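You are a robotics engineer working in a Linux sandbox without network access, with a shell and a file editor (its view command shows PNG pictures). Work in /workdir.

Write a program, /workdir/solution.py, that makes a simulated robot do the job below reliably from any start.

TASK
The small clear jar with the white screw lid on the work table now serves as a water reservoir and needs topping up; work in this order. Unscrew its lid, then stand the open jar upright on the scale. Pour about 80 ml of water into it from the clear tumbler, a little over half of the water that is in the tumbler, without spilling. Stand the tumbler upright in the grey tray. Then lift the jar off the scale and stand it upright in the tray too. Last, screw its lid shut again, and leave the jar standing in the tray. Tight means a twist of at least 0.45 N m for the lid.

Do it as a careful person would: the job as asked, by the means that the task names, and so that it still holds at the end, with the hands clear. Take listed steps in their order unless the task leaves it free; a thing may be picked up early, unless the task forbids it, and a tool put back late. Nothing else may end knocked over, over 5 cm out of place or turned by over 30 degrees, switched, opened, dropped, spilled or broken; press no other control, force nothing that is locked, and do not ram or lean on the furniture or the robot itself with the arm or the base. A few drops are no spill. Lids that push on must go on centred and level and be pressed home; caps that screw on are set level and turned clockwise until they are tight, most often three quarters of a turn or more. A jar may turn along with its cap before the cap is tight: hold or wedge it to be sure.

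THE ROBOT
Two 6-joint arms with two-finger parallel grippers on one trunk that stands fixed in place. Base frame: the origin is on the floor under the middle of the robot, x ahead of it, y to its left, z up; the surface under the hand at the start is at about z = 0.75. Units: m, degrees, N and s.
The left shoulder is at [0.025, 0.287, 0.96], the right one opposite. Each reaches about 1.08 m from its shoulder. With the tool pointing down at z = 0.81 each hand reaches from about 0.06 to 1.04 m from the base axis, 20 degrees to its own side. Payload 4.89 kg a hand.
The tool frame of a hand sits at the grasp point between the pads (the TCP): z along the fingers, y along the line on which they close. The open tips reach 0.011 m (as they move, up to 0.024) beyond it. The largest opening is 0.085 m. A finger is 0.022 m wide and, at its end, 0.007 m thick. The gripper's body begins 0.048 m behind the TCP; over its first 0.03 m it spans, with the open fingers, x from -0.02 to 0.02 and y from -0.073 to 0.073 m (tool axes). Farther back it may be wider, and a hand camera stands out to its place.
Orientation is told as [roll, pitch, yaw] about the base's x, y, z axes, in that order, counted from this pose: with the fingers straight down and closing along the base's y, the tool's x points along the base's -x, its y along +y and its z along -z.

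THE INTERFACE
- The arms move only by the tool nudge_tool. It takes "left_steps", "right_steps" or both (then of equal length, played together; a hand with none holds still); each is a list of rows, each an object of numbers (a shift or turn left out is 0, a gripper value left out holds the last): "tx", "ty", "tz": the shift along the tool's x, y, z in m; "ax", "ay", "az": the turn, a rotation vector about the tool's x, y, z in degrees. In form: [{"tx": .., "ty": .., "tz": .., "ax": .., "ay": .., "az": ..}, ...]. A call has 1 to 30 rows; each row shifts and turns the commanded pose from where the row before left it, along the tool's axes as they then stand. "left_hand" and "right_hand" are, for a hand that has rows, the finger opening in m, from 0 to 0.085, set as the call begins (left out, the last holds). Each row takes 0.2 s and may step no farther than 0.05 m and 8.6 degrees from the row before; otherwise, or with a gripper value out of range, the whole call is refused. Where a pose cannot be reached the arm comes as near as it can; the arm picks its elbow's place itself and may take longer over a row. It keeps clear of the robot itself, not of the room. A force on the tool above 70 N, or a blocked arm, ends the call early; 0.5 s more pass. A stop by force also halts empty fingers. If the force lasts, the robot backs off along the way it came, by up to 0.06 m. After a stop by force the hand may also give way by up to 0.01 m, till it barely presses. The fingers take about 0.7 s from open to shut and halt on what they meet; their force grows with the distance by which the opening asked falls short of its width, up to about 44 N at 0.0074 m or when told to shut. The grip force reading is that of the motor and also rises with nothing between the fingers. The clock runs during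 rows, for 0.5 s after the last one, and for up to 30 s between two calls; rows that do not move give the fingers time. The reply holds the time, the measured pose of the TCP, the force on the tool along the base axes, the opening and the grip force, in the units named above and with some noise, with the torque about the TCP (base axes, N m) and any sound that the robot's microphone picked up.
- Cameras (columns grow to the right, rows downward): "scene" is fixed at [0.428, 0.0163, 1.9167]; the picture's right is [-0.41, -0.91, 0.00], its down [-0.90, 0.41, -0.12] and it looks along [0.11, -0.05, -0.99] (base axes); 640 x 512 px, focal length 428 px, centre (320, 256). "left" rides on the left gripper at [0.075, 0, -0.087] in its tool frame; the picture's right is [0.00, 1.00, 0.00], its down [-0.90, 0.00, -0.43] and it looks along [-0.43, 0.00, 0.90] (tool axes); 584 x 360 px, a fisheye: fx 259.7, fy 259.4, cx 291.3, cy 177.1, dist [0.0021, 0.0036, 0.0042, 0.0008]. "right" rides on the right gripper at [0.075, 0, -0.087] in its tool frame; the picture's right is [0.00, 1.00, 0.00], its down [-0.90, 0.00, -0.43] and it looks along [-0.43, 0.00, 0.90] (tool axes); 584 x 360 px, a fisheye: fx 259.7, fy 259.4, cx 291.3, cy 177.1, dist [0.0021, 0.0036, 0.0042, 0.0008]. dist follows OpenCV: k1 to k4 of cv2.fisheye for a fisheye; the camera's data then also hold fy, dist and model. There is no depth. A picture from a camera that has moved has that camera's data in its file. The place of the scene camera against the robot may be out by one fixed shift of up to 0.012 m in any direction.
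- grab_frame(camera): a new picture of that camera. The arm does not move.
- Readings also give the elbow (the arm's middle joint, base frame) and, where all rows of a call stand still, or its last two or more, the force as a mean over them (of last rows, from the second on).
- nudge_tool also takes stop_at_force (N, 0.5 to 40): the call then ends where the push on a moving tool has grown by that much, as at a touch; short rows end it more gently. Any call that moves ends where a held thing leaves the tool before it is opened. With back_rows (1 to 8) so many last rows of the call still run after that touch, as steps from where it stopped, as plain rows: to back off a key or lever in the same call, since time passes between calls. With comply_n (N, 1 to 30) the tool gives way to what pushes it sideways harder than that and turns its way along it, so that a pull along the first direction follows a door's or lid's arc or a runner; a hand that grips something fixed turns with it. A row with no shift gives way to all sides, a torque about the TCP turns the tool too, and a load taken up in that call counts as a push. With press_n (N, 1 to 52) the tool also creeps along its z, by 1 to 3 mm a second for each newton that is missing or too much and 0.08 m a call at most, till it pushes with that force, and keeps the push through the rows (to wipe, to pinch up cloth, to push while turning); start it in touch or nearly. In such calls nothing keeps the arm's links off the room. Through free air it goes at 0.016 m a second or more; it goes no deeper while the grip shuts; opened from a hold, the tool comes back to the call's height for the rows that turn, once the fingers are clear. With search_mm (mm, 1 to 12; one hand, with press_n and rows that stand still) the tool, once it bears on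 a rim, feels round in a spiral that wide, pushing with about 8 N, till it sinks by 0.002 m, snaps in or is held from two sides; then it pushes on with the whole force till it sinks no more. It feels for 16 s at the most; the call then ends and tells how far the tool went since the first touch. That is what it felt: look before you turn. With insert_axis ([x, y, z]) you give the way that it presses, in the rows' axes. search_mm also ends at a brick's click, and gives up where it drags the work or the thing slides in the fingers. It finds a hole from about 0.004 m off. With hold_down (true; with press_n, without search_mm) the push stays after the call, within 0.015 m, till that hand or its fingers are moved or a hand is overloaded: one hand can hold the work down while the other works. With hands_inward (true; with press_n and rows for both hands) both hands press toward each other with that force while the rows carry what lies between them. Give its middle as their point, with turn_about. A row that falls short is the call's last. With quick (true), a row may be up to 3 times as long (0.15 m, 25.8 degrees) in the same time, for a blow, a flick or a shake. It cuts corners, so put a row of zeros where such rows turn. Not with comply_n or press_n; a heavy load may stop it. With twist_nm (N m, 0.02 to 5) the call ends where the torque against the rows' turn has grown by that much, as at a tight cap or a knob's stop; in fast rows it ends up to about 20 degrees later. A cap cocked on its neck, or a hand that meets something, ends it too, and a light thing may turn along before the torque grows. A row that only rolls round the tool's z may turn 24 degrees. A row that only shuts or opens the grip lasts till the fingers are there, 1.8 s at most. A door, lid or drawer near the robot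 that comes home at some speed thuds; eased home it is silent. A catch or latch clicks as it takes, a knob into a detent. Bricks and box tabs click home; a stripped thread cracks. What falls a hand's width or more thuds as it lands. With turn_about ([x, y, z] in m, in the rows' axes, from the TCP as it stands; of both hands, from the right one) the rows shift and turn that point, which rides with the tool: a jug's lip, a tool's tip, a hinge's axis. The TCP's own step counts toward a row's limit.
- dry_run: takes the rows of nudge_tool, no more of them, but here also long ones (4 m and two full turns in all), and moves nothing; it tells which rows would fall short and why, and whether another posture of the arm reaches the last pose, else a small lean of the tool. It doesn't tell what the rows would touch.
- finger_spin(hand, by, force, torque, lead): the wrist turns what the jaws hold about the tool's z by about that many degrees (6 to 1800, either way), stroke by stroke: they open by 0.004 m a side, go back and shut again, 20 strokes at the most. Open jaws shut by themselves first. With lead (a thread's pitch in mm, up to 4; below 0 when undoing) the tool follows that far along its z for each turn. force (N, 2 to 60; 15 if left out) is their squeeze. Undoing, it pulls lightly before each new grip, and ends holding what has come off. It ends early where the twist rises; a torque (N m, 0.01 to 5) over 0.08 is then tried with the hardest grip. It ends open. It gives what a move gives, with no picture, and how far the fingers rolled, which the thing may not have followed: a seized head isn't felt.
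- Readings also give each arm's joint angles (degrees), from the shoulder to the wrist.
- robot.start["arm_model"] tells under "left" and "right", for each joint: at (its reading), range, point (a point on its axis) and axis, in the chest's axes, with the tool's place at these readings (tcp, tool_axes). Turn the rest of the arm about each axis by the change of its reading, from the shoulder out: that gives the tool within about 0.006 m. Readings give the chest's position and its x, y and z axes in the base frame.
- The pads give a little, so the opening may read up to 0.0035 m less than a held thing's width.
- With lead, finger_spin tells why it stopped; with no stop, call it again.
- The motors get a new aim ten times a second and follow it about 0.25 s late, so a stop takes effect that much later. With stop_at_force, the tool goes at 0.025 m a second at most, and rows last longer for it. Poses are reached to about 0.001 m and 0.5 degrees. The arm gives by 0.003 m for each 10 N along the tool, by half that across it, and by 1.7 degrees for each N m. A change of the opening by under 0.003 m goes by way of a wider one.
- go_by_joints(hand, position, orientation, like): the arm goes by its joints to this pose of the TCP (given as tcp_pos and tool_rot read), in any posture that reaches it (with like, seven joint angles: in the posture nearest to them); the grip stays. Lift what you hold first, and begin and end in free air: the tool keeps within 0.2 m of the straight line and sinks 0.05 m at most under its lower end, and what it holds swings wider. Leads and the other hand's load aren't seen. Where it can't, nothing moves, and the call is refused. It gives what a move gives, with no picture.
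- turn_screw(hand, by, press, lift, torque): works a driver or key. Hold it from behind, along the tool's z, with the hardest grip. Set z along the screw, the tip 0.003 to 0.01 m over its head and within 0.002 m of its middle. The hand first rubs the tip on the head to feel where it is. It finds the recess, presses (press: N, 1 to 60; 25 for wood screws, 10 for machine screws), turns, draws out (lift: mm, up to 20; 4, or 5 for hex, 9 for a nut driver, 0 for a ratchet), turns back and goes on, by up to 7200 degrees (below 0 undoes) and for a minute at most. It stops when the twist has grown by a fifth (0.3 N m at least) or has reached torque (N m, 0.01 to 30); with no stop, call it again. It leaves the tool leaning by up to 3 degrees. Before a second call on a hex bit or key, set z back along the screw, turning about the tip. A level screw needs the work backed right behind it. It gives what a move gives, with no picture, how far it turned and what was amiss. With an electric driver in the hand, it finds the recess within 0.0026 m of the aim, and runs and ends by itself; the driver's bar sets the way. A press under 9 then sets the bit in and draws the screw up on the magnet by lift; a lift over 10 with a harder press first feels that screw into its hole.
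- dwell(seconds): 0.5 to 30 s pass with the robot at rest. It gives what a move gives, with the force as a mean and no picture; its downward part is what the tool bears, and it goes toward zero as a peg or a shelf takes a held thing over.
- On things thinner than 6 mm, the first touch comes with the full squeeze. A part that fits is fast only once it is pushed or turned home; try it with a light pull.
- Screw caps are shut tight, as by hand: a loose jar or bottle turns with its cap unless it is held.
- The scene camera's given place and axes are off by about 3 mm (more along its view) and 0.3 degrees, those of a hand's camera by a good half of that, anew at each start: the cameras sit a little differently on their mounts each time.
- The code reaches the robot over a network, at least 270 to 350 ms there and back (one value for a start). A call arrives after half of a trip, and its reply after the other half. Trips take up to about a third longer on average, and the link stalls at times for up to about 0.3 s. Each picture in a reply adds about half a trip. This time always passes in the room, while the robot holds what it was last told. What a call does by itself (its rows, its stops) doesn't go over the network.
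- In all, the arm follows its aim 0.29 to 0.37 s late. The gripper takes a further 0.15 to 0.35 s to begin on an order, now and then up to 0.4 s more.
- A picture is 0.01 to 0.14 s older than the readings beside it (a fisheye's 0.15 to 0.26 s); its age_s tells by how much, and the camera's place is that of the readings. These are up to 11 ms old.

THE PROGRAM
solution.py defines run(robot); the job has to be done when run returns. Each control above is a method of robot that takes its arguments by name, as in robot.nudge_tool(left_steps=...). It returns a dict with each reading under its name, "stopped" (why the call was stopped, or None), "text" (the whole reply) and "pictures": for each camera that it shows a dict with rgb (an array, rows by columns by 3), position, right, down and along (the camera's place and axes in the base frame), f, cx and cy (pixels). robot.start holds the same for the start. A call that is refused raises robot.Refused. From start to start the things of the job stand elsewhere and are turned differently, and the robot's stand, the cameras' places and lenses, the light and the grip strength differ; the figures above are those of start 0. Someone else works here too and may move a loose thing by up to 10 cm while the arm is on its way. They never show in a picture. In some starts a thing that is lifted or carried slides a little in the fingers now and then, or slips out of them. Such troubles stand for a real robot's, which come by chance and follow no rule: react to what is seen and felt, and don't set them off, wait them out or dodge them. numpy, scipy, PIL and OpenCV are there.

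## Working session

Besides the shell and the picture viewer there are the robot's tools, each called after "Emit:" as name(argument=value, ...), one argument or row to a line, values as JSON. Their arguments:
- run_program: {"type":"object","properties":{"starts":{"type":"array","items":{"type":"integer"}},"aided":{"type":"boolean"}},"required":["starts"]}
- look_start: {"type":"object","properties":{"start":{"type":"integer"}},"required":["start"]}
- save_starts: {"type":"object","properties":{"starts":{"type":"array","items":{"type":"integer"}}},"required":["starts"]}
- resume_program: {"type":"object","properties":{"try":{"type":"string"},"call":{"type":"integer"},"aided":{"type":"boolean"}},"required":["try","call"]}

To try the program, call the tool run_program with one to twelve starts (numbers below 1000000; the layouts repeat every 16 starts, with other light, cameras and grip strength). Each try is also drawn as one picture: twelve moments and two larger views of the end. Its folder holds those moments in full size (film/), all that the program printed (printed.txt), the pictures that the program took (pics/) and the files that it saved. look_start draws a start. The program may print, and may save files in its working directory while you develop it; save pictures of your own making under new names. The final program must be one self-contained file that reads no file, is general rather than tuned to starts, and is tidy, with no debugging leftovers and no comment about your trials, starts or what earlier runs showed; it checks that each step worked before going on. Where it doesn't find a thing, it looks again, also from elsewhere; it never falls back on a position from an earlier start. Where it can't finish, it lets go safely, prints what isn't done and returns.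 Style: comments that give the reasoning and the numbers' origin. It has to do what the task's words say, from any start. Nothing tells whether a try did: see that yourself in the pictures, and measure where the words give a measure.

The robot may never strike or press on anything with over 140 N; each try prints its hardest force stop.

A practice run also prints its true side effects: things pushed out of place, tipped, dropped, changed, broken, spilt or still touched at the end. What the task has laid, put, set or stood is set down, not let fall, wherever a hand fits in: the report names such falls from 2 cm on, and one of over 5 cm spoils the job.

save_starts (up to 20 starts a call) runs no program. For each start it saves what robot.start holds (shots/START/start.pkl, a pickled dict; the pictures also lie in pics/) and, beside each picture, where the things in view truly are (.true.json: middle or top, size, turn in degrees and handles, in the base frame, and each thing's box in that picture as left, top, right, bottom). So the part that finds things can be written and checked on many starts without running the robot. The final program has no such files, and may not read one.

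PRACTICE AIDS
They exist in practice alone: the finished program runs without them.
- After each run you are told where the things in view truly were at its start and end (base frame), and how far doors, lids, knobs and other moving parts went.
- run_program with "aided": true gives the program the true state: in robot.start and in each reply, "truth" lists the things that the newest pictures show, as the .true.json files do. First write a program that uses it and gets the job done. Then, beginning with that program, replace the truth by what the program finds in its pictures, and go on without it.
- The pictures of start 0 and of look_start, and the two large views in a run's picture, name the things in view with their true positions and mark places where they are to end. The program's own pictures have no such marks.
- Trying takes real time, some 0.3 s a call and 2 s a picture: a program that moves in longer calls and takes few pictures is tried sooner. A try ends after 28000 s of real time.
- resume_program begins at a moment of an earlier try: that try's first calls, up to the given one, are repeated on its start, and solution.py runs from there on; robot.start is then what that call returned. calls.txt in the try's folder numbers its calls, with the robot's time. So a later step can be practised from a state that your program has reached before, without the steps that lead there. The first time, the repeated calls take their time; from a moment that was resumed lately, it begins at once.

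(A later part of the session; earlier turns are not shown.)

```bash
cd /workdir && cat src/50_job.py
```

```text
# ----------------------------------------------------------------------------------------------------------------
# The job
# ----------------------------------------------------------------------------------------------------------------

WANTED, ENOUGH = 80, 72               # g of water: asked for, and within a tenth of that
BRIMMING, PER_DEGREE = 48.0, 4.8      # the tilt at which the water reaches the tumbler's lip; g for each degree more
READY = 42.0                          # the tilt at which the tumbler waits over the jar
HOVER = 0.03                          # the lid comes and goes this far over its seat, 0.021 over the neck
TIGHT = 0.7                           # N m: well over the 0.45 asked for, and no more than the lid had at first


class Job(Hands):
    """The steps. Each can be run again after a slip, and goes on from what is done by then."""

    def __init__(self, robot):
        super().__init__(robot)
        self.bare = None                          # spots on the table with nothing on them
        self.lid_is_loose = False
        self.tare, self.brimming = None, BRIMMING

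    def survey(self):
        """Each thing is sought where a hand can work with it, the scale with its display toward the robot."""
        pictures = self.robot.start["pictures"]
        views = [View(pictures["scene"])]
        for arm in self.arms:
            arm.mount = camera_mount(pictures[arm.side], arm.p, arm.R)
            views.append(View(pictures[arm.side], arm.p + arm.R @ arm.mount))
        self.bare = bare_spots(views, grid(np.arange(0.38, 0.63, 0.02), np.arange(-0.26, 0.35, 0.02)))
        ranges = [(0.5, 1.08), (-0.3, 0.35), (-90, 90)]
        tray = self.hunt("tray", TRAY.search, ranges, 0.012, 0.7, lambda pose: True, views)
        scale = self.hunt("scale", SCALE.search, ranges, 0.012, 0.7, lambda pose: norm((pose - tray)[:2]) > 0.15, views)
        self.flats = {TRAY: np.r_[tray[:2], (tray[2] + 90) % 180 - 90], SCALE: scale}
        for thing in (self.jar, self.tumbler):
            self.hunt_for(thing, [(0.32, 0.8), (-0.55, 0.4)], views)

    def spots(self, home):
        """The bare spots that are a hand's width from all that stands on the table, the nearest to home first."""
        self.check_scene()
        feet = [at(xy, TABLE) for xy in self.bare if self.footing(xy)[2] == TABLE
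                and all(norm(xy - t.place()[0][:2]) > 0.14 for t in self.loose() if t.arm.held is not t)]
        return sorted(feet, key=lambda foot: norm(foot[:2] - home))

    def take_for_work(self, thing, home, will_do):
        """Take a vessel so that will_do(foot, R). If it stands too close to the robot or to another thing for that,
        first move it to a bare spot near home."""
        self.take(thing)
        if will_do(thing.foot, thing.arm.R):
            return
        for foot in self.spots(home)[:60:3]:
            R = self.best_grip(thing, foot)
            if R is not None and any(will_do(foot, self.best_grip(thing, foot, slant)) for slant in thing.slants[:-1]):
                self.stand(thing, lambda _: foot, R)
                if thing.has_slid() or not will_do(thing.foot, thing.arm.R):
                    self.release(thing)
                    self.take(thing)
                return
        raise Trouble(f"there is no room to work with the {thing.name}")

    # ---- the lid ----

    def strokes(self, foot, obstacles):
        """How the left hand can turn the lid of a jar at foot: the lean and the two end azimuths of its longest
        stroke, a degree of lean counting as 0.7 of stroke. The stroke's length comes first in the result."""
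        best = -np.inf, None
        for lean in self.lid.slants:
            first = None
            for azimuth in Lid.azimuths:
                R = from_above(azimuth, lean)
                p = self.lid.grip_point(foot + LID_LOOSE * UP, R)
                shape, lifted = self.left.shape(p, R, 0.074, bend=16), self.left.shape(p + HOVER * UP, R, bend=5)
                free = shape is not None and lifted is not None and gap(shape, obstacles) > 0
                first = None if not free else azimuth if first is None else first
                if first is not None and azimuth - first >= 30 and azimuth - first - 0.7 * lean > best[0]:
                    best = azimuth - first - 0.7 * lean, (lean, first, azimuth)
        return best

    def strokes_if(self, foot, R):
        """The same, were the right hand to hold the jar at foot with the axes R."""
        shape = None if R is None else self.right.shape(self.jar.grip_point(foot, R), R, self.jar.width, bend=14)
        if shape is None:
            return -np.inf, None
        return self.strokes(foot, np.vstack([placed(shape, np.zeros(3), margin=0.009),
                                             self.tumbler.balls(*self.tumbler.place(), 0.008)]))

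    def planned_strokes(self):
        plan = self.strokes(self.jar.place()[0], self.tall(self.left, self.jar))[1]
        if plan is None:
            raise Trouble("the left hand has no room to turn the lid")
        return plan

    def grip_lid(self, bottom, R):
        """Shut the left hand, which is open round the lid or over it, on the lid that is on the jar."""
        p = self.lid.grip_point(bottom, R)
        if norm(p - self.left.p) > 0.005:
            self.left.move(p, R, step=0.012)
        self.left.settle(p, R)
        if not self.close_on(self.lid, bottom):
            raise Trouble("the fingers did not find the lid on the jar")

    def next_stroke(self, azimuth, lean):
        """Let go of the lid, swing round it to this azimuth and take it again."""
        bottom, self.left.held = self.lid.place()[0], None
        self.left.grip(0.073)
        p, R = self.left.p, self.left.R
        back = azimuth - self.azimuth()
        self.left.follow(lambda s: (p, turn(UP, s * back) @ R), spin=8.4)
        self.grip_lid(at(self.jar.place()[0], bottom[2]), from_above(azimuth, lean))

    def azimuth(self):
        """That of the left hand while it works from above."""
        return (bearing(self.left.R[:, 1]) + 120) % 360 - 210

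    def lid_on_jar(self):
        """Where the right hand's camera sees the lid's lower edge on the jar, or None if the jar is open. The lid
        scores over 0.4, the bare neck under 0.15."""
        view, top = self.right.look(), self.jar.place()[0] + 0.112 * UP
        ranges = near(top[:2], 0.012) + [(top[2] - 0.009, top[2] + 0.009)]
        score, bottom = search(view, partial(LID.rate, view), ranges, (0.0015,) * 3, top)[0]
        return bottom if score > 0.22 else None

    def reach_for_lid(self, bottom, R):
        self.lid.foot = None
        self.travel(self.left, self.lid.grip_point(bottom, R) + HOVER * UP, R)
        self.grip_lid(bottom, R)

    def undo(self, lean, low, high):
        """Turn the held lid anticlockwise till a light pull takes it off the held jar."""
        left, turned = self.left, 0
        # The thread is three quarters of a turn long; three turns allow for fingers that slide on the lid.
        while turned < 1080:
            self.lid_is_loose |= turned > 300
            if self.lid_is_loose:
                before = left.p
                if not left.touch(0.008 * UP, force=7, step=0.002):
                    left.move(before + HOVER * UP, step=0.008)
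                    return
                left.move(before)
            if self.azimuth() > low + 5:
                self.next_stroke(low, lean)
            # It breaks away within 15 degrees, and is given time for that.
            gently = 0 if turned else 15
            left.follow(left.screw(self.jar.place()[0], gently), spin=2.5)
            left.follow(left.screw(self.jar.place()[0], high - low - gently), spin=8.4)
            turned += high - low
        raise Trouble("the lid does not come off")

    def open_jar(self):
        """Unscrew the lid and lay it on a bare spot on the left, out of the way of the right arm."""
        if not self.lid_is_loose:
            if self.left.p[1] < 0.3:
                self.make_way(self.left)
            self.take_for_work(self.jar, (0.55, -0.1), lambda foot, R: self.strokes_if(foot, R)[0] >= 100)
        bottom = self.lid_on_jar()
        if bottom is None and not self.lid_is_loose:
            raise Slipped(self.jar)
        if bottom is not None:
            lean, low, high = self.planned_strokes()
            self.lid.slant = lean
            self.reach_for_lid(bottom, from_above(low, lean))
            self.undo(lean, low, high)
        self.jar.model = OPEN_JAR
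        if self.left.held:
            plans = ((foot, self.best_grip(self.lid, foot)) for foot in self.spots((0.48, 0.2)))
            foot, R = next((plan for plan in plans if plan[1] is not None), (None, None))
            self.put(self.lid, lambda _: foot, R)
        elif not self.sight(self.lid, self.left.look()):
            self.hunt_for(self.lid, near(self.lid.foot[:2], 0.3))

    # ---- the water ----

    def jar_to_scale(self):
        self.take_posture(self.left, True)
        self.take(self.jar)
        pan = self.on(SCALE, PAN_X, 0, SCALE_TOP)
        self.put(self.jar, lambda _: pan, self.best_grip(self.jar, pan))

    def weigh(self):
        """Read the scale with the right hand's camera, from the right, where the left hand never comes. None if
        it can be read from none of three places."""
        pose = np.r_[self.on(SCALE, DISPLAY_X, 0, 0)[:2], self.flats[SCALE][2]]
        for azimuth, dip in ((50, 20), (35, 30), (65, 30)):
            p, R = at(pose, SCALE_TOP + 0.047) - 0.04 * heading(azimuth), from_side(azimuth, dip)
            if norm(self.right.p - p) > 0.005:
                if not self.way(self.right, p, R):
                    continue
                self.travel(self.right, p, R)
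            grams = read_display(self.right.look(), pose)
            if grams is not None:
                return grams
        return None

    def pouring_pose(self, azimuth, tilt, past=-0.004, over=None):
        """The left hand's pose with the tumbler tilted, and its lip past the middle of the jar's mouth and over it.
        It tilts 50 degrees to the right of the fingers, which keeps the wrist off the table and the camera off the
        jar. The stream carries up to 0.02 forward, so the lip stays a little short of the middle, and it is as low
        as lets the wall clear the neck by 6 mm."""
        if over is None:
            over = 0.006 + (NECK_R + past) / np.tan(np.radians(tilt))
        toward = heading(azimuth - 50)
        p, R = self.tumbler.carried_to(-TUMBLER_H * UP - TUMBLER_R * toward, from_side(azimuth, self.tumbler.slant))
        tip = turn(np.cross(UP, toward), tilt)
        return self.jar.foot + (JAR_H + over) * UP + past * toward + tip @ p, tip @ R

    def tilting(self, azimuth):
        """The path from upright beside the jar to ready over it."""
        return lambda s: self.pouring_pose(azimuth, READY * s, -0.055 + 0.051 * s ** 1.5, 0.05 - 0.018 * s ** 3)

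    def dip(self, azimuth, grams):
        """Tip the tumbler and bring it back so that about grams run out. A trickle clings to the glass and a gush
        shoots past the jar, so the flow is started and cut briskly and held at about 50 g a second between: 2 degrees
        a row, with the tilt 5.7 degrees ahead of what has run out. The least that goes over cleanly is 10 g."""
        def ramp(a, b, step):
            return np.linspace(a, b, 1 + int(np.ceil(abs(b - a) / step)))[1:]
        knee = self.brimming + 8
        peak = max(knee, self.brimming + 5.7 + grams / PER_DEGREE)
        tilts = np.r_[ramp(READY, knee, 7.5), ramp(knee, peak, 2.1), ramp(peak, READY, 8)]
        self.brimming = peak - 5.7
        self.left.play(rows_through([(self.left.p, self.left.R)] + [self.pouring_pose(azimuth, t) for t in tilts]))

    def pour(self):
        """The first dip is meant to give all of it; the scale tells whether more is needed."""
        left, tumbler = self.left, self.tumbler
        self.make_way(self.right)
        self.take_for_work(tumbler, (0.52, 0.12), lambda foot, R: R is not None and dip_of(R) < 20)
        self.check_scene()
        azimuth = next((a for a in (-35, -45, -25, -55, -15) if all(
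            left.shape(*pose) is not None for pose in (self.tilting(a)(0), self.pouring_pose(a, 78)))), None)
        if azimuth is None:
            raise Trouble("the left hand cannot pour into the jar where it stands")
        beside = at(self.jar.foot - 0.14 * heading(azimuth - 50), CARRY), from_side(azimuth, tumbler.slant)
        self.carry(tumbler, *beside)
        grams = self.weigh()
        if not self.sight(self.jar, self.right.look()) or self.jar.foot[2] != SCALE_TOP:
            self.jar_to_scale()
            grams = self.weigh()
        if self.brimming == BRIMMING:
            self.tare = grams
        if not self.check_seat(tumbler) or tumbler.has_slid():
            self.stand(tumbler, lambda _: tumbler.foot, self.best_grip(tumbler, tumbler.foot))
            raise Slipped(tumbler)
        tilting = self.tilting(azimuth)
        left.follow(straight(left.p, left.R, *tilting(0)), tilting, step=0.015, spin=5)
        left.settle(*tilting(1), 0.0015)
        if self.brimming == BRIMMING:
            self.dip(azimuth, WANTED)
            grams = self.weigh()
        # With less than half of it in the jar the water has gone astray, and more would only follow it.
        for _ in range(2):
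            if None not in (grams, self.tare) and WANTED / 2 < grams - self.tare < ENOUGH:
                self.dip(azimuth, min(WANTED - (grams - self.tare), 25))
                grams = self.weigh()
        left.follow(straight(left.p, left.R, *tilting(1)), lambda s: tilting(1 - s),
                    straight(*tilting(0), *tumbler.carried_to(*beside)), step=0.015, spin=5)
        print("The scale could not be read; the water was measured by the tilt alone." if None in (grams, self.tare)
              else f"Poured {grams - self.tare} ml of {WANTED}.")

    # ---- the tray ----

    def sight_tray(self, view):
        score, pose = TRAY.search(view, near(self.flats[TRAY], 0.018), 0.003)[0]
        if score > 0.22:
            self.flats[TRAY] = pose

    def in_tray(self, across, along, misses):
        """A place in the tray; each time that a vessel comes down on the rim, it lies farther in."""
        return self.on(TRAY, across + 0.008 * misses, along - np.sign(along) * 0.005 * misses, TRAY_FLOOR)

    def tumbler_to_tray(self):
        """It goes to the tray's left end, 0.013 from the rim, which leaves most room for the work on the jar."""
        self.take(self.tumbler)
        self.check_scene()
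        where = partial(self.in_tray, -0.02, 0.072)
        self.sight_tray(self.put(self.tumbler, where, self.best_grip(self.tumbler, where(0)), self.sight_tray))

    def jar_to_tray(self):
        """It goes along the tray's near side, 0.010 from the rim, to where the left hand gets the longest strokes."""
        self.take_posture(self.left, False)
        self.check_scene()
        self.take(self.jar, self.jar.slants[:2])
        plans = []
        for along, azimuth in product((-0.035, -0.055, -0.075), (30, 35, 40, 45)):
            where = partial(self.in_tray, -0.031, along)
            R = self.best_grip(self.jar, where(0), azimuths=[azimuth])
            plans.append((self.strokes_if(where(0), R)[0], where, R))
        _, where, R = max(plans, key=lambda plan: plan[0])
        self.put(self.jar, where, R, leave=False)

    def lay_lid_on(self, R):
        """Bring the held lid down over the neck. It drops on only within 1.5 mm; off that it stays on the rim,
        9 mm higher, and the hand then feels round for the neck."""
        left, lid = self.left, self.lid
        for _ in range(3):
            self.carry(lid, self.jar.place()[0] + (LID_LOOSE + HOVER) * UP, R)
            self.check_seat(lid)
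            self.check_seat(self.jar)
            foot, axis = self.jar.place()
            over = lid.carried_to(foot + (JAR_H + 0.004) * axis, R)
            left.move(*over, step=0.01)
            left.settle(*over, 0.0006)
            if left.touch(-0.02 * UP, force=4):
                if lid.place()[0][2] - foot[2] > LID_LOOSE + 0.003:
                    left.play([{}], press_n=8, search_mm=4, insert_axis=(-UP @ left.R).tolist())
                if lid.place()[0][2] - foot[2] < LID_LOOSE + 0.003:
                    return
            left.move(left.p + 0.02 * UP, step=0.008)
        raise Trouble("the lid does not go over the neck")

    def tighten(self, lean, low, high):
        """Turn the lid clockwise, briskly till the twist rises, then by degrees: from there it grows by 0.03 N m a
        degree. Tells if it got tight."""
        left, turned, near_end = self.left, 0, False
        while turned < 720:
            start, centre = self.azimuth(), self.jar.place()[0]
            if start - low < 8:
                self.next_stroke(high, lean)
                continue
            if near_end:
                left.follow(left.screw(centre, -np.clip((TIGHT + 0.05 - left.twist) / 0.04, 3, 8)), spin=3)
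                if left.twist > TIGHT - 0.05:
                    return True
                near_end = left.twist > 0.1
            else:
                near_end = left.follow(left.screw(centre, low - start), spin=6, twist_nm=0.25) is not None
            turned += max(start - self.azimuth(), 20)
        return False

    def shut_jar(self):
        """A lid that has gone on askew gets stiff while it still sits high; it is then undone and laid on anew."""
        left, lid, jar = self.left, self.lid, self.jar
        lean, low, high = self.planned_strokes()
        R, bottom = from_above(high, lean), self.lid_on_jar()
        if bottom is None:
            self.take(lid, [lean])
        self.take(jar)
        for again in range(3):
            if bottom is not None:
                self.reach_for_lid(bottom, R)
            if again:
                self.undo(lean, low, high)
            if again or bottom is None or bottom[2] - jar.place()[0][2] > LID_LOOSE + 0.003:
                self.lay_lid_on(R)
            tight = self.tighten(lean, low, high)
            left.held, lid.foot = None, None
            left.grip(0.076)
            left.move(left.p + HOVER * UP, step=0.012)
            self.make_way(left)
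            bottom = self.lid_on_jar()
            if bottom is None:
                raise Trouble("the lid is not to be seen on the jar")
            if tight and bottom[2] - jar.place()[0][2] < LID_SHUT + 0.003:
                jar.model = SHUT_JAR
                return
        raise Trouble("the lid does not get tight")

    def leave_jar(self):
        self.release(self.jar)
        if not self.sight(self.jar, self.right.look()) or self.jar.foot[2] != TRAY_FLOOR:
            raise Trouble("the jar does not stand in the tray")
        self.make_way(self.right)

    # ---- the whole ----

    def attempt(self, step):
        for _ in range(5):
            try:
                return step()
            except Slipped as slip:
                print(f"The {slip.args[0].name} slipped; taking it again.")
                self.lower_and_release(slip.args[0])
        raise Trouble("things keep slipping from the fingers")

    def run(self):
        steps = {"find the things": self.survey, "unscrew the lid": self.open_jar,
                 "stand the jar on the scale": self.jar_to_scale, "pour the water": self.pour,
                 "stand the tumbler in the tray": self.tumbler_to_tray, "stand the jar in the tray": self.jar_to_tray,
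                 "screw the lid shut": self.shut_jar, "leave the jar in the tray": self.leave_jar}
        for k, step in enumerate(steps.values()):
            try:
                self.attempt(step)
            except (Trouble, self.robot.Refused) as trouble:
                print(f"Stopped: {trouble}. Not done: {', '.join(list(steps)[k:])}.")
                for arm in self.arms:
                    if arm.held:
                        self.lower_and_release(arm.held)
                return
        print("Done.")


def run(robot):
    Job(robot).run()
```

```bash
cd /workdir && cat src/30_sight.py src/35_models.py src/90_debug.py
```

```text
# ----------------------------------------------------------------------------------------------------------------
# Sight. The things are clear or white on a white table, so they are found by their outlines: a model's edges are
# projected into the picture, and the pose wins at which the picture has edges that run the same way.
# ----------------------------------------------------------------------------------------------------------------

def blurred(image, sigma):
    return cv2.GaussianBlur(image, (0, 0), sigma)


class View:
    """A picture with its camera, and maps of its edges and tones."""

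    def __init__(self, picture, eye=None):
        self.picture = picture
        self.axes = np.array([picture[k] for k in ("right", "down", "along")], float)
        self.eye = np.array(picture["position"] if eye is None else eye, float)
        # On a log scale an edge counts the same in light and in shade; the 30 keeps the grain of dark parts down.
        image = blurred(np.log(picture["rgb"].astype(np.float32) + 30), 0.7)
        grey = image.mean(2)
        table = grey > np.percentile(grey, 90) - 0.3
        gx, gy = (cv2.Sobel(image, cv2.CV_32F, a, 1 - a) / 8 for a in (1, 0))
        energy = (gx * gx + gy * gy).sum(2)
        floor = 3 * np.median(energy[table]) + 2e-5
        # The direction is kept as a doubled angle, so that light-on-dark and dark-on-light count alike. Each edge
        # is scaled to the strongest one next to it, so that a faint one counts as much as a bold one, and to the
        # slope that is left after a wide blur, which puts down soft shadows.
        soft = (blurred(gx, 4.0) ** 2 + blurred(gy, 4.0) ** 2).sum(2)
        scale = cv2.dilate(energy, np.ones((5, 5))) + floor + 3 * soft
        # Tones count from the table's: lid and table are alike, and the tray is 0.35 to 0.55 darker.
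        tint = image - np.median(image[table], 0)
        pale = np.clip((0.3 - np.ptp(tint, axis=2)) / 0.1, 0, 1) * np.clip((tint.mean(2) + 0.8) / 0.2, 0, 1)
        dark_line = cv2.morphologyEx(grey, cv2.MORPH_BLACKHAT, np.ones((9, 9)))
        self.maps = {"edges": np.dstack([(gx * gx - gy * gy).sum(2), 2 * (gx * gy).sum(2)]) / scale[..., None],
                     "blank": pale / (1 + energy / (floor + 5e-4)),
                     "grey": np.clip(2 - np.abs(tint.mean(2) + 0.45) / 0.17, 0.5, 1),
                     "dark line": cv2.dilate(np.clip(dark_line / 0.15, 0, 1), np.ones((3, 3)))}
        self.softened = {}

    def pixels(self, points):
        """Column and row of points in the base frame, counted from the middle of the first pixel."""
        c = self.picture
        x, y, z = np.moveaxis((points - self.eye) @ self.axes.T, -1, 0)
        if c.get("model") == "fisheye":
            r = np.hypot(x, y) + 1e-9
            angle = np.minimum(np.arctan2(r, z), 1.5)
            gain = angle * np.polyval(np.r_[c["dist"][::-1], 1], angle * angle) / r
        else:
            gain = 1 / z
        return c["cx"] - 0.5 + c["f"] * gain * x, c["cy"] - 0.5 + c.get("fy", c["f"]) * gain * y

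    def sample(self, name, u, v, blur):
        if (name, blur) not in self.softened:
            self.softened[name, blur] = blurred(np.float32(self.maps[name]), blur)
        return cv2.remap(self.softened[name, blur], np.float32(u), np.float32(v), cv2.INTER_LINEAR)

    def tone(self, name, points, blur):
        return self.sample(name, *self.pixels(points), blur if blur > 1 else 0.4)

    def agreement(self, points, tangents, thickness, blur):
        """For each model point, about -1 to 1: how well an edge in the picture runs along its tangent. A point in
        the middle of a rod looks for the edge at the rod's side."""
        u, v = self.pixels(points)
        u2, v2 = self.pixels(points + 0.001 * tangents)
        length = np.hypot(u2 - u, v2 - v) + 1e-9
        nx, ny = (v2 - v) / length, (u - u2) / length
        aside = thickness * self.picture["f"] / np.linalg.norm(points - self.eye, axis=-1)
        edges = self.sample("edges", u + aside * nx, v + aside * ny, blur) * np.hypot(1, blur / 1.1)
        return edges[..., 0] * (nx * nx - ny * ny) + edges[..., 1] * 2 * nx * ny


def grid(*ticks):
    return np.stack(np.meshgrid(*ticks, indexing="ij"), -1).reshape(-1, len(ticks))


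def near(pose, reach):
    """Ranges round a place, and round a yaw as far as moves an edge 0.1 m from the middle by reach."""
    return [(v - r, v + r) for v, r in zip(pose, (reach, reach, 600 * reach))]


def climb(score, start, steps, halvings):
    """Go uphill from start over a star of neighbours, halving the steps at each top. Gives the score and the top."""
    star = grid(*[[0, -1, 1]] * len(start)) * steps
    for _ in range(halvings):
        for _ in range(8):
            scores = score(start + star)
            start = start + star[scores.argmax()]
            if scores.argmax() == 0:
                break
        star = star / 2
    return float(scores.max()), start


def search(view, score, ranges, steps, middle, keep=8):
    """Try a grid of poses, climb from its best peaks, and give them as (score, pose), the best first.
    score(poses, blur) rates poses; the blur is matched to the grid's step as it looks at the point middle, so
    that no peak falls through."""
    ticks = [np.arange(low, high + step / 2, step) for (low, high), step in zip(ranges, steps)]
    poses = grid(*ticks)
    pixels_a_step = steps[0] * view.picture["f"] / norm(middle - view.eye)
    blur = float(np.clip(np.round(0.9 * pixels_a_step) / 2, 0.8, 4.0))
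    coarse = np.concatenate([score(part, blur) for part in np.array_split(poses, 1 + len(poses) // 2000)])
    cube = coarse.reshape([len(t) for t in ticks])
    peaks = np.flatnonzero(cube == ndimage.maximum_filter(cube, 3))
    found = []
    for pose in poses[peaks[np.argsort(-coarse[peaks])[:keep]]]:
        _, pose = climb(lambda p: score(p, blur), pose, np.array(steps) / 2, 2)
        found.append(climb(lambda p: score(p, 0.8), pose, np.array(steps) / 4, 4))
    return sorted(found, key=lambda f: -f[0])


def arc(radius, height, count, span=360.0, thickness=0.0):
    """Part of a level circle on a vessel, its middle facing the camera.
    Rows: radius, height, angle, side (0 here), thickness."""
    angles = np.radians(span) * ((np.arange(count) + 0.5) / count - 0.5)
    return np.array([[radius, height, a, 0, thickness] for a in angles])


def walls(low, high, count):
    """The two silhouette lines of a vessel (side 1 and -1), between two (radius, height)."""
    return np.array([[r, h, 0, side, 0] for r, h in np.linspace(low, high, count) for side in (1, -1)])


class Round:
    """The looks of a round thing: its size, its edges, and places at which it shows a certain tone. A score of
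    sure lies between what it gets in a close picture (0.3 to 0.5) and what anything else gets."""

    def __init__(self, radius, height, sure, edges, tone=None, tone_at=np.zeros((0, 5))):
        self.radius, self.height, self.sure = radius, height, sure
        self.rows, self.count, self.tone = np.vstack(edges + [tone_at]), sum(map(len, edges)), tone

    def rate(self, view, feet, blur, axes=UP):
        """How well it fits the picture, for many places of its foot."""
        radius, height, angle, side, thickness = self.rows.T
        axes = np.broadcast_to(axes, feet.shape)
        toward = view.eye - feet
        toward -= axes * (toward * axes).sum(1, keepdims=True)
        distance = np.linalg.norm(toward, axis=1, keepdims=True) + 1e-9
        u, w, axes = (toward / distance)[:, None], np.cross(axes, toward / distance)[:, None], axes[:, None]
        angle = (angle + side * np.arccos(np.minimum(radius / distance, 1)))[..., None]
        points = feet[:, None] + radius[:, None] * (np.cos(angle) * u + np.sin(angle) * w) + height[:, None] * axes
        tangents = np.where(side[:, None] == 0, np.cos(angle) * w - np.sin(angle) * u, axes)
        n = self.count
        score = view.agreement(points[:, :n], tangents[:, :n], thickness[:n], blur).mean(1)
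        return score * view.tone(self.tone, points[:, n:], blur).mean(1) if self.tone else score

    def search(self, view, ranges, step, floor):
        """Where it stands upright; a pose is (x, y), and floor(poses) tells the height of what it stands on."""
        return search(view, lambda xy, blur: self.rate(view, np.c_[xy, floor(xy)], blur),
                      ranges, (step, step), at(np.mean(ranges, 1), TABLE + self.height / 2))

    def search_held(self, view, foot, axis, p, R):
        """Where it is in a hand at (p, R), near the given foot and axis. Between two flat pads it can only slide
        ahead and down, and swivel about the tool's y; and its top cannot be below the fingertips. Gives the score,
        the foot and the axis."""
        fingertips = p + np.array([[x, 0, tip_reach(2 * self.radius)] for x in (-0.011, 0.011)]) @ R.T
        lowest = self.height + ((foot - fingertips) @ axis).max()

        def placed(poses):
            swivel = Rotation.from_rotvec(np.radians(poses[:, 2:]) * R[:, 1])
            return p + swivel.apply(foot - p + poses[:, :2] @ [np.cross(R[:, 1], axis), -axis]), swivel.apply(axis)

        def rate(poses, blur):
            # Seen from above a swivel hardly shows, so it must earn its keep by 0.003 a degree.
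            feet, axes = placed(poses)
            return self.rate(view, feet, blur, axes) - 0.003 * np.abs(poses[:, 2]) - (poses[:, 1] > lowest)
        fits = (search(view, rate, [(-0.002, 0.002), (-0.002, 0.002), (-2, 2)], (0.001, 0.001, 2.0), p, 1)[0],
                search(view, rate, [(-0.012, 0.012), (-0.018, lowest), (-32, 32)], (0.002, 0.002, 4.0), p, 4)[0])
        # It is taken to have slid only if that fits clearly better.
        score, pose = fits[fits[1][0] > fits[0][0] + 0.04]
        return score, *(v[0] for v in placed(pose[None]))


def line(a, b, count):
    """Points on a straight edge. Rows: the point and its tangent."""
    a, b = np.array(a, float), np.array(b, float)
    return np.c_[np.linspace(a, b, count), np.tile((b - a) / norm(b - a), (count, 1))]


def rectangle(half, z, count, x=0.0):
    """The four sides of a level rectangle, without its rounded corners."""
    a, b = 0.8 * np.array(half)
    return np.vstack([side for s in (1, -1) for side in (line([x + s * half[0], -b, z], [x + s * half[0], b, z], count),
                                                         line([x - a, s * half[1], z], [x + a, s * half[1], z], count))])


class Flat:
    """The looks of a low thing with straight edges, whose pose is (x, y, yaw)."""

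    def __init__(self, edges, tone=None, tone_at=np.zeros((0, 6))):
        self.rows, self.count, self.tone = np.vstack(edges + [tone_at]), sum(map(len, edges)), tone

    def rate(self, view, poses, blur):
        c, s = np.cos(np.radians(poses[:, 2:])), np.sin(np.radians(poses[:, 2:]))
        points, tangents = (np.stack([c * x - s * y, s * x + c * y, z + 0 * c], -1)
                            for x, y, z in (self.rows.T[:3], self.rows.T[3:]))
        points[..., :2] += poses[:, None, :2]
        n = self.count
        score = view.agreement(points[:, :n], tangents[:, :n], 0.0, blur).mean(1)
        return score * view.tone(self.tone, points[:, n:], blur).mean(1) if self.tone else score

    def search(self, view, ranges, step):
        return search(view, lambda poses, blur: self.rate(view, poses, blur), ranges, (step, step, 600 * step),
                      at(np.mean(ranges, 1), TABLE))


# The edges that each thing shows, measured in close pictures; heights count from its foot.
LID_EDGES = np.vstack([arc(0.0303, 0.0155, 28), arc(0.0305, 0.0, 8, 150), walls((0.0307, 0.004), (0.0307, 0.012), 2)])
LID_TOP = np.vstack([arc(0.02, 0.0155, 8), arc(0.008, 0.0155, 4)])
ON_JAR = np.array([0, LID_SHUT, 0, 0, 0])
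BODY_EDGES = [walls((0.0361, 0.012), (0.0361, 0.085), 7), arc(0.034, 0.004, 5, 140),
              arc(0.0362, 0.0505, 5, 140), arc(0.032, 0.0937, 4, 140)]                     # the label's two edges
BEAD_EDGES = [arc(0.029, 0.1034, 24, thickness=s * 0.00145) for s in (1, -1)]              # the ring under the thread
RIM_EDGES = [arc(TUMBLER_R, 0.0914, 20, thickness=s * 0.0008) for s in (1, -1)]
GLASS_EDGES = [walls((0.0362, 0.008), (0.0394, 0.08), 7), arc(0.0363, 0.003, 6, 140)]
LID = Round(LID_R, LID_H, 0.2, [LID_EDGES], "blank", LID_TOP)
HELD_LID = Round(LID_R, LID_H, 0.25, [LID_EDGES])                                          # the hand shades its top
SHUT_JAR = Round(JAR_R, LID_SHUT + LID_H, 0.18, BODY_EDGES + [LID_EDGES + ON_JAR], "blank", LID_TOP + ON_JAR)
OPEN_JAR = Round(JAR_R, JAR_H, 0.25, BODY_EDGES + BEAD_EDGES)
TUMBLER = Round(TUMBLER_R, TUMBLER_H, 0.18, RIM_EDGES + GLASS_EDGES, "dark line", arc(TUMBLER_R, 0.0914, 20))
DISPLAY = Flat([rectangle(DISPLAY_HALF, SCALE_TOP, 10)])
SCALE = Flat([rectangle(SCALE_HALF, SCALE_TOP, 8), rectangle(DISPLAY_HALF, SCALE_TOP, 2, DISPLAY_X)])
TRAY = Flat([rectangle(TRAY_HALF, TRAY_RIM, 7), rectangle(TRAY_HALF - 0.003, TRAY_FLOOR, 4)],
            "grey", rectangle(TRAY_HALF / 2, TRAY_FLOOR, 3))

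# The edges of the open fingers that a hand's own camera sees, in the tool frame.
FINGER_EDGES = np.vstack([edge for s in (1, -1) for edge in (
    line([0.011, s * 0.0445, -0.022], [0.011, s * 0.0445, 0.004], 6),
    line([0.011, s * 0.04975, -0.022], [0.011, s * 0.04975, 0.004], 6),
    line([-0.011, s * 0.0432, -0.02], [-0.011, s * 0.0432, 0.003], 6),
    line([0.008, s * 0.0425, 0.0096], [-0.008, s * 0.0425, 0.0096], 6),
    line([0.011, s * 0.0435, 0.0078], [0.011, s * 0.0485, 0.0078], 4))])

# The display's digits at 1 mm a character, averaged from close pictures of it.
FONT = """
....++++.......+++.......+++++......+++++.........+++....++++++++.....++++.....++++++++....+++++......+++++...
..+#####+.....+###+....++#####+....#######+......+###+..+#######+...+######...+########+..+######+...+#####+..
.+##+++##+..+#####+....+##++###+..+##++####......####+..+##+...+....###++##+...+++++###+.+##+.+###..+##+++##+.
.+##...+##..+++###+...+##+...##+..+#+...###.....+####+..+##........+##...+++........+##..###...+##+.##+...+##.
.##+...+##.....+##+.....+....###........+##....+#####+..+##........##+.............+##+..###...+##+.##+...+##+
.##+...+##+....+##+.........+##+.......+##+....##++##+..+###+#++...##+++++.........###...+##+..##+.+##+...+##+
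+##+...+##+....+##+.........###+.....+###+....+#+.+##+..########+..########+......+##+....+######...###...+##+
.##+...+##+....+##+.......+###+......+###+...+#+..+##+..+##+++###+.###+++###......##+.....+######+..+###++###+
.##+...+##+....+##+......+###+........++##+..##+..+##+........+##+.###...+##+....+##+....+##+..###...+#######+
.##+...+##+....+##+.....+###+...........+##++###++####+........###.##+...+##+....###....+##+...+##+....++.+##+
.###...+##.....+##+....+##+.......++....+##+###########.......+##+.##+...+##+...+##+....+##+...+###.......+##.
.+##+..###.....+##+....###+......+###...+##+.+++++###+..+##+..+##+.+##+..+##+...+##+.....##+...+##+.+#+...##+.
..###+###+..+++####++.+####+++++..+########.......+##+..+###+###+...###+###+....+##+.....+##+++###..+###+###+.
..+#####+...+########++#########+..+######+.......+##+...+#####+....+#####+.....+##+......+######+...+#####+..
....+++......+++++++...+++..+++......+++............+......+++.........+++.......++.........+++........+++....
"""
DIGITS = np.hsplit(np.array([[".+#".index(c) for c in row] for row in FONT.split()], float), 10)


def camera_mount(picture, p, R):
    """Where a hand's camera truly sits, in the tool frame, from how it sees its own open fingers. The given place
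    is off by up to 4 mm, and the lid has to meet the neck within about 1 mm."""
    view = View(picture)
    points, tangents = p + FINGER_EDGES[:, :3] @ R.T, FINGER_EDGES[:, 3:] @ R.T

    def rate(errors, blur):
        return view.agreement(points - (errors @ R.T)[:, None], tangents, 0.0, blur).mean(1)
    score, error = search(view, rate, [(-0.006, 0.006)] * 3, (0.001,) * 3, p, 3)[0]
    return (view.eye - p) @ R + (error if score > 0.45 else 0)


def locate(find, views, ranges, step, enough, allowed):
    """The pose of a thing that may be hidden in some of the views, or None. find is its model's search. One view's
    best guesses are tried in all of them, and the two best scores must add up to enough. The scene camera, which
    comes first, is up to 0.016 off, so a hand's camera gives the pose if it sees the thing nearly as well."""
    for first in views:
        found = []
        for guess in [pose for _, pose in find(first, ranges, step) if allowed(pose)][:3]:
            scores, poses = zip(*[find(view, near(guess, 0.016), 0.004)[0] for view in views])
            found.append((sum(sorted(scores)[-2:]), poses[np.argmax((scores[0] - 0.1,) + scores[1:])]))
        score, pose = max(found, key=lambda f: f[0], default=(0, None))
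        if score > enough:
            return pose
    return None


def bare_spots(views, spots):
    """Those spots round which some view shows nothing but table, out to 0.06."""
    disc = np.array([r * heading(a) for r in (0.012, 0.024, 0.036, 0.048, 0.06) for a in range(0, 360, 10)])
    points = np.c_[spots, np.full(len(spots), TABLE)][:, None] + disc
    blank = np.max([view.tone("blank", points, 0.8) for view in views], 0)
    return spots[np.percentile(blank, 2, axis=1) > 0.6]


def read_display(view, pose):
    """The three digits in the display that lies near this pose, or None. Their cells are 11.2 mm apart."""
    score, (x, y, yaw) = DISPLAY.search(view, near(pose, 0.018), 0.003)[0]
    grey = np.float32(view.picture["rgb"].mean(2))
    cell = grid(np.linspace(0.009, -0.005, 15), np.linspace(0.005, -0.005, 11), [0.0])
    shifts = grid(np.linspace(-0.001, 0.001, 5), np.linspace(-0.001, 0.001, 5), [0.0])
    font = np.array([(d - d.mean()).ravel() / norm(d - d.mean()) for d in DIGITS])
    number = 0
    for middle in (0.0201, 0.0089, -0.0023):
        points = at((x, y), SCALE_TOP) + (cell + shifts[:, None] + [0, middle, 0]) @ turn(UP, yaw).T
        ink = -cv2.remap(grey, *map(np.float32, view.pixels(points)), cv2.INTER_LINEAR)
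        ink -= ink.mean(1, keepdims=True)
        likeness = (ink @ font.T / (np.linalg.norm(ink, axis=1, keepdims=True) + 1e-9)).max(0)
        if score < 0.35 or likeness.max() < 0.7:      # a display scores about 0.7, and the right digit over 0.8
            return None
        number = 10 * number + int(likeness.argmax())
    return number


# ---- development only ----
import pickle, json, time
np.set_printoptions(precision=4, suppress=True, linewidth=200)
DBG = dict(n=0, t=0.0, job=None)
def _r(v, k=4):
    return None if v is None else np.round(np.asarray(v, float), k).tolist()
import builtins
def log(*a):
    with open('log.txt', 'a') as f: builtins.print(f"[{DBG['n']:3d} {DBG['t']:5.1f}]", *a, file=f)
def print(*a): builtins.print(*a); log('PRINT', *a)
class Spy:
    def __init__(s, robot): s._r = robot; s.start = robot.start; s.Refused = robot.Refused
    def __getattr__(s, name):
        def f(**kw):
            r = getattr(s._r, name)(**kw); DBG['n'] += 1; DBG['t'] = r.get('time', DBG['t'])
            if name == 'grab_frame':
                c = kw['camera']; j = DBG['job']
                pickle.dump(dict(pic=r['pictures'][c], readings=dict(j.left.readings, pictures=None), truth=r.get('truth', []), mount=[a.mount for a in j.arms]), open(f"{DBG['n']:03d}_{c}_.pkl", 'wb'))
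                log('PIC', c)
            else:
                for k in ('left', 'right'):
                    if k + '_steps' in kw or kw.get('hand') == k:
                        o = {a: b for a, b in kw.items() if a not in (k + '_steps', 'position', 'orientation', 'like', 'insert_axis', 'hand')}
                        log(' ', k[0].upper(), len(kw.get(k + '_steps', [])), o or '', 'p', _r(r[k + '_tcp_pos']), 'w', r[k + '_width'], 'F', r[k + '_contact_force'], 'Tz', r[k + '_ft_torque'][2], ('STOP ' + str(r['stopped'])[:70]) if r['stopped'] else '', r.get('sound') or '')
                if 'search_mm' in kw: log(r['text'][:300])
                if name == 'dwell': log('dwell', {k: v for k, v in r.items() if 'force' in k and 'grip' not in k})
            return r
        return f
def _wrap(cls, name, show):
    old = getattr(cls, name)
    def new(s, *a, **k):
        t = time.process_time(); r = old(s, *a, **k); log(name, show(s, a, r), 'cpu %.1f' % (time.process_time() - t)); return r
    setattr(cls, name, new)
_wrap(Round, 'search_held', lambda s, a, r: (round(r[0], 2), 'foot', _r(r[1]), 'shift', _r(r[1] - a[1]), 'lean', _r(np.degrees(r[2][:2]), 1)))
_rs = Round.search
def _search(s, *a, **k):
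    r = _rs(s, *a, **k); DBG.setdefault('fits', []).append((round(r[0][0], 2), _r(r[0][1]))); return r
Round.search = _search
def _fits():
    return DBG.pop('fits', [])[-4:]
_wrap(Hands, 'sight', lambda s, a, r: (a[0].name, r, _r(a[0].foot), _fits()[-2:]))
_wrap(Hands, 'hunt', lambda s, a, r: (a[0], _r(r), _fits() and ''))
_wrap(Hands, 'check_scene', lambda s, a, r: ([_r(v) for v in s.flats.values()], _fits()))
_wrap(Job, 'lid_on_jar', lambda s, a, r: (_r(r), 'jar', _r(s.jar.place()[0])))
_wrap(Hands, 'choose_grip', lambda s, a, r: (a[0].name, a[0].slant, round(bearing(r[:, 1]) - 90)))
_wrap(Job, 'weigh', lambda s, a, r: r)
_wrap(Job, 'planned_strokes', lambda s, a, r: r)
_wrap(Job, 'sight_tray', lambda s, a, r: _r(s.flats[TRAY]))
_wrap(Job, 'lay_lid_on', lambda s, a, r: _r(s.lid.place()[0] - s.jar.place()[0]))
_wrap(Job, 'tighten', lambda s, a, r: r)
MODELS = dict(SHUT_JAR=SHUT_JAR, OPEN_JAR=OPEN_JAR, TUMBLER=TUMBLER, LID=LID)
def dump_state(j):
    d = dict(n=DBG['n'], flats=[_r(j.flats[f], 5) for f in (TRAY, SCALE)] if j.flats else None, mounts=[_r(a.mount, 5) for a in j.arms], bare=_r(j.bare),
             things={t.name: dict(foot=_r(t.foot, 5), seat=_r(t.seat, 5), held=t.arm.held is t, slant=t.slant, model=[k for k, v in MODELS.items() if v is t.model][0]) for t in (j.jar, j.tumbler, j.lid)},
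             other={k: (v.item() if isinstance(v, np.generic) else v) for k, v in vars(j).items() if v is None or isinstance(v, (bool, int, float, np.generic)) and k != 'bare'})
    json.dump(d, open(f"state_{DBG['n']:03d}.json", 'w'))
def load_state(j, d):
    A = lambda v: None if v is None else np.array(v)
    DBG['n'] = d['n']; j.flats = {TRAY: A(d['flats'][0]), SCALE: A(d['flats'][1])}; j.bare = A(d['bare'])
    for a, m in zip(j.arms, d['mounts']): a.mount = A(m)
    for t in (j.jar, j.tumbler, j.lid):
        e = d['things'][t.name]; t.foot = A(e['foot']); t.seat = None if e['seat'] is None else tuple(A(e['seat'])); t.model = MODELS[e['model']]; t.slant = e['slant']
        if e['held']: t.arm.held = t
    vars(j).update(d['other'])
RESUME = None
_attempt = Job.attempt
def attempt(s, step):
    global RESUME
    if RESUME:
        if step.__name__ != RESUME[0]: return
        load_state(s, RESUME[1]); RESUME = None
    log('=====', step.__name__); dump_state(s)
    if step.__name__ == DBG.get('stop'): raise Trouble('asked to stop')
    return _attempt(s, step)
Job.attempt = attempt
def run(robot):
    DBG['job'] = Job(Spy(robot)); DBG['job'].run(); log('end')
```

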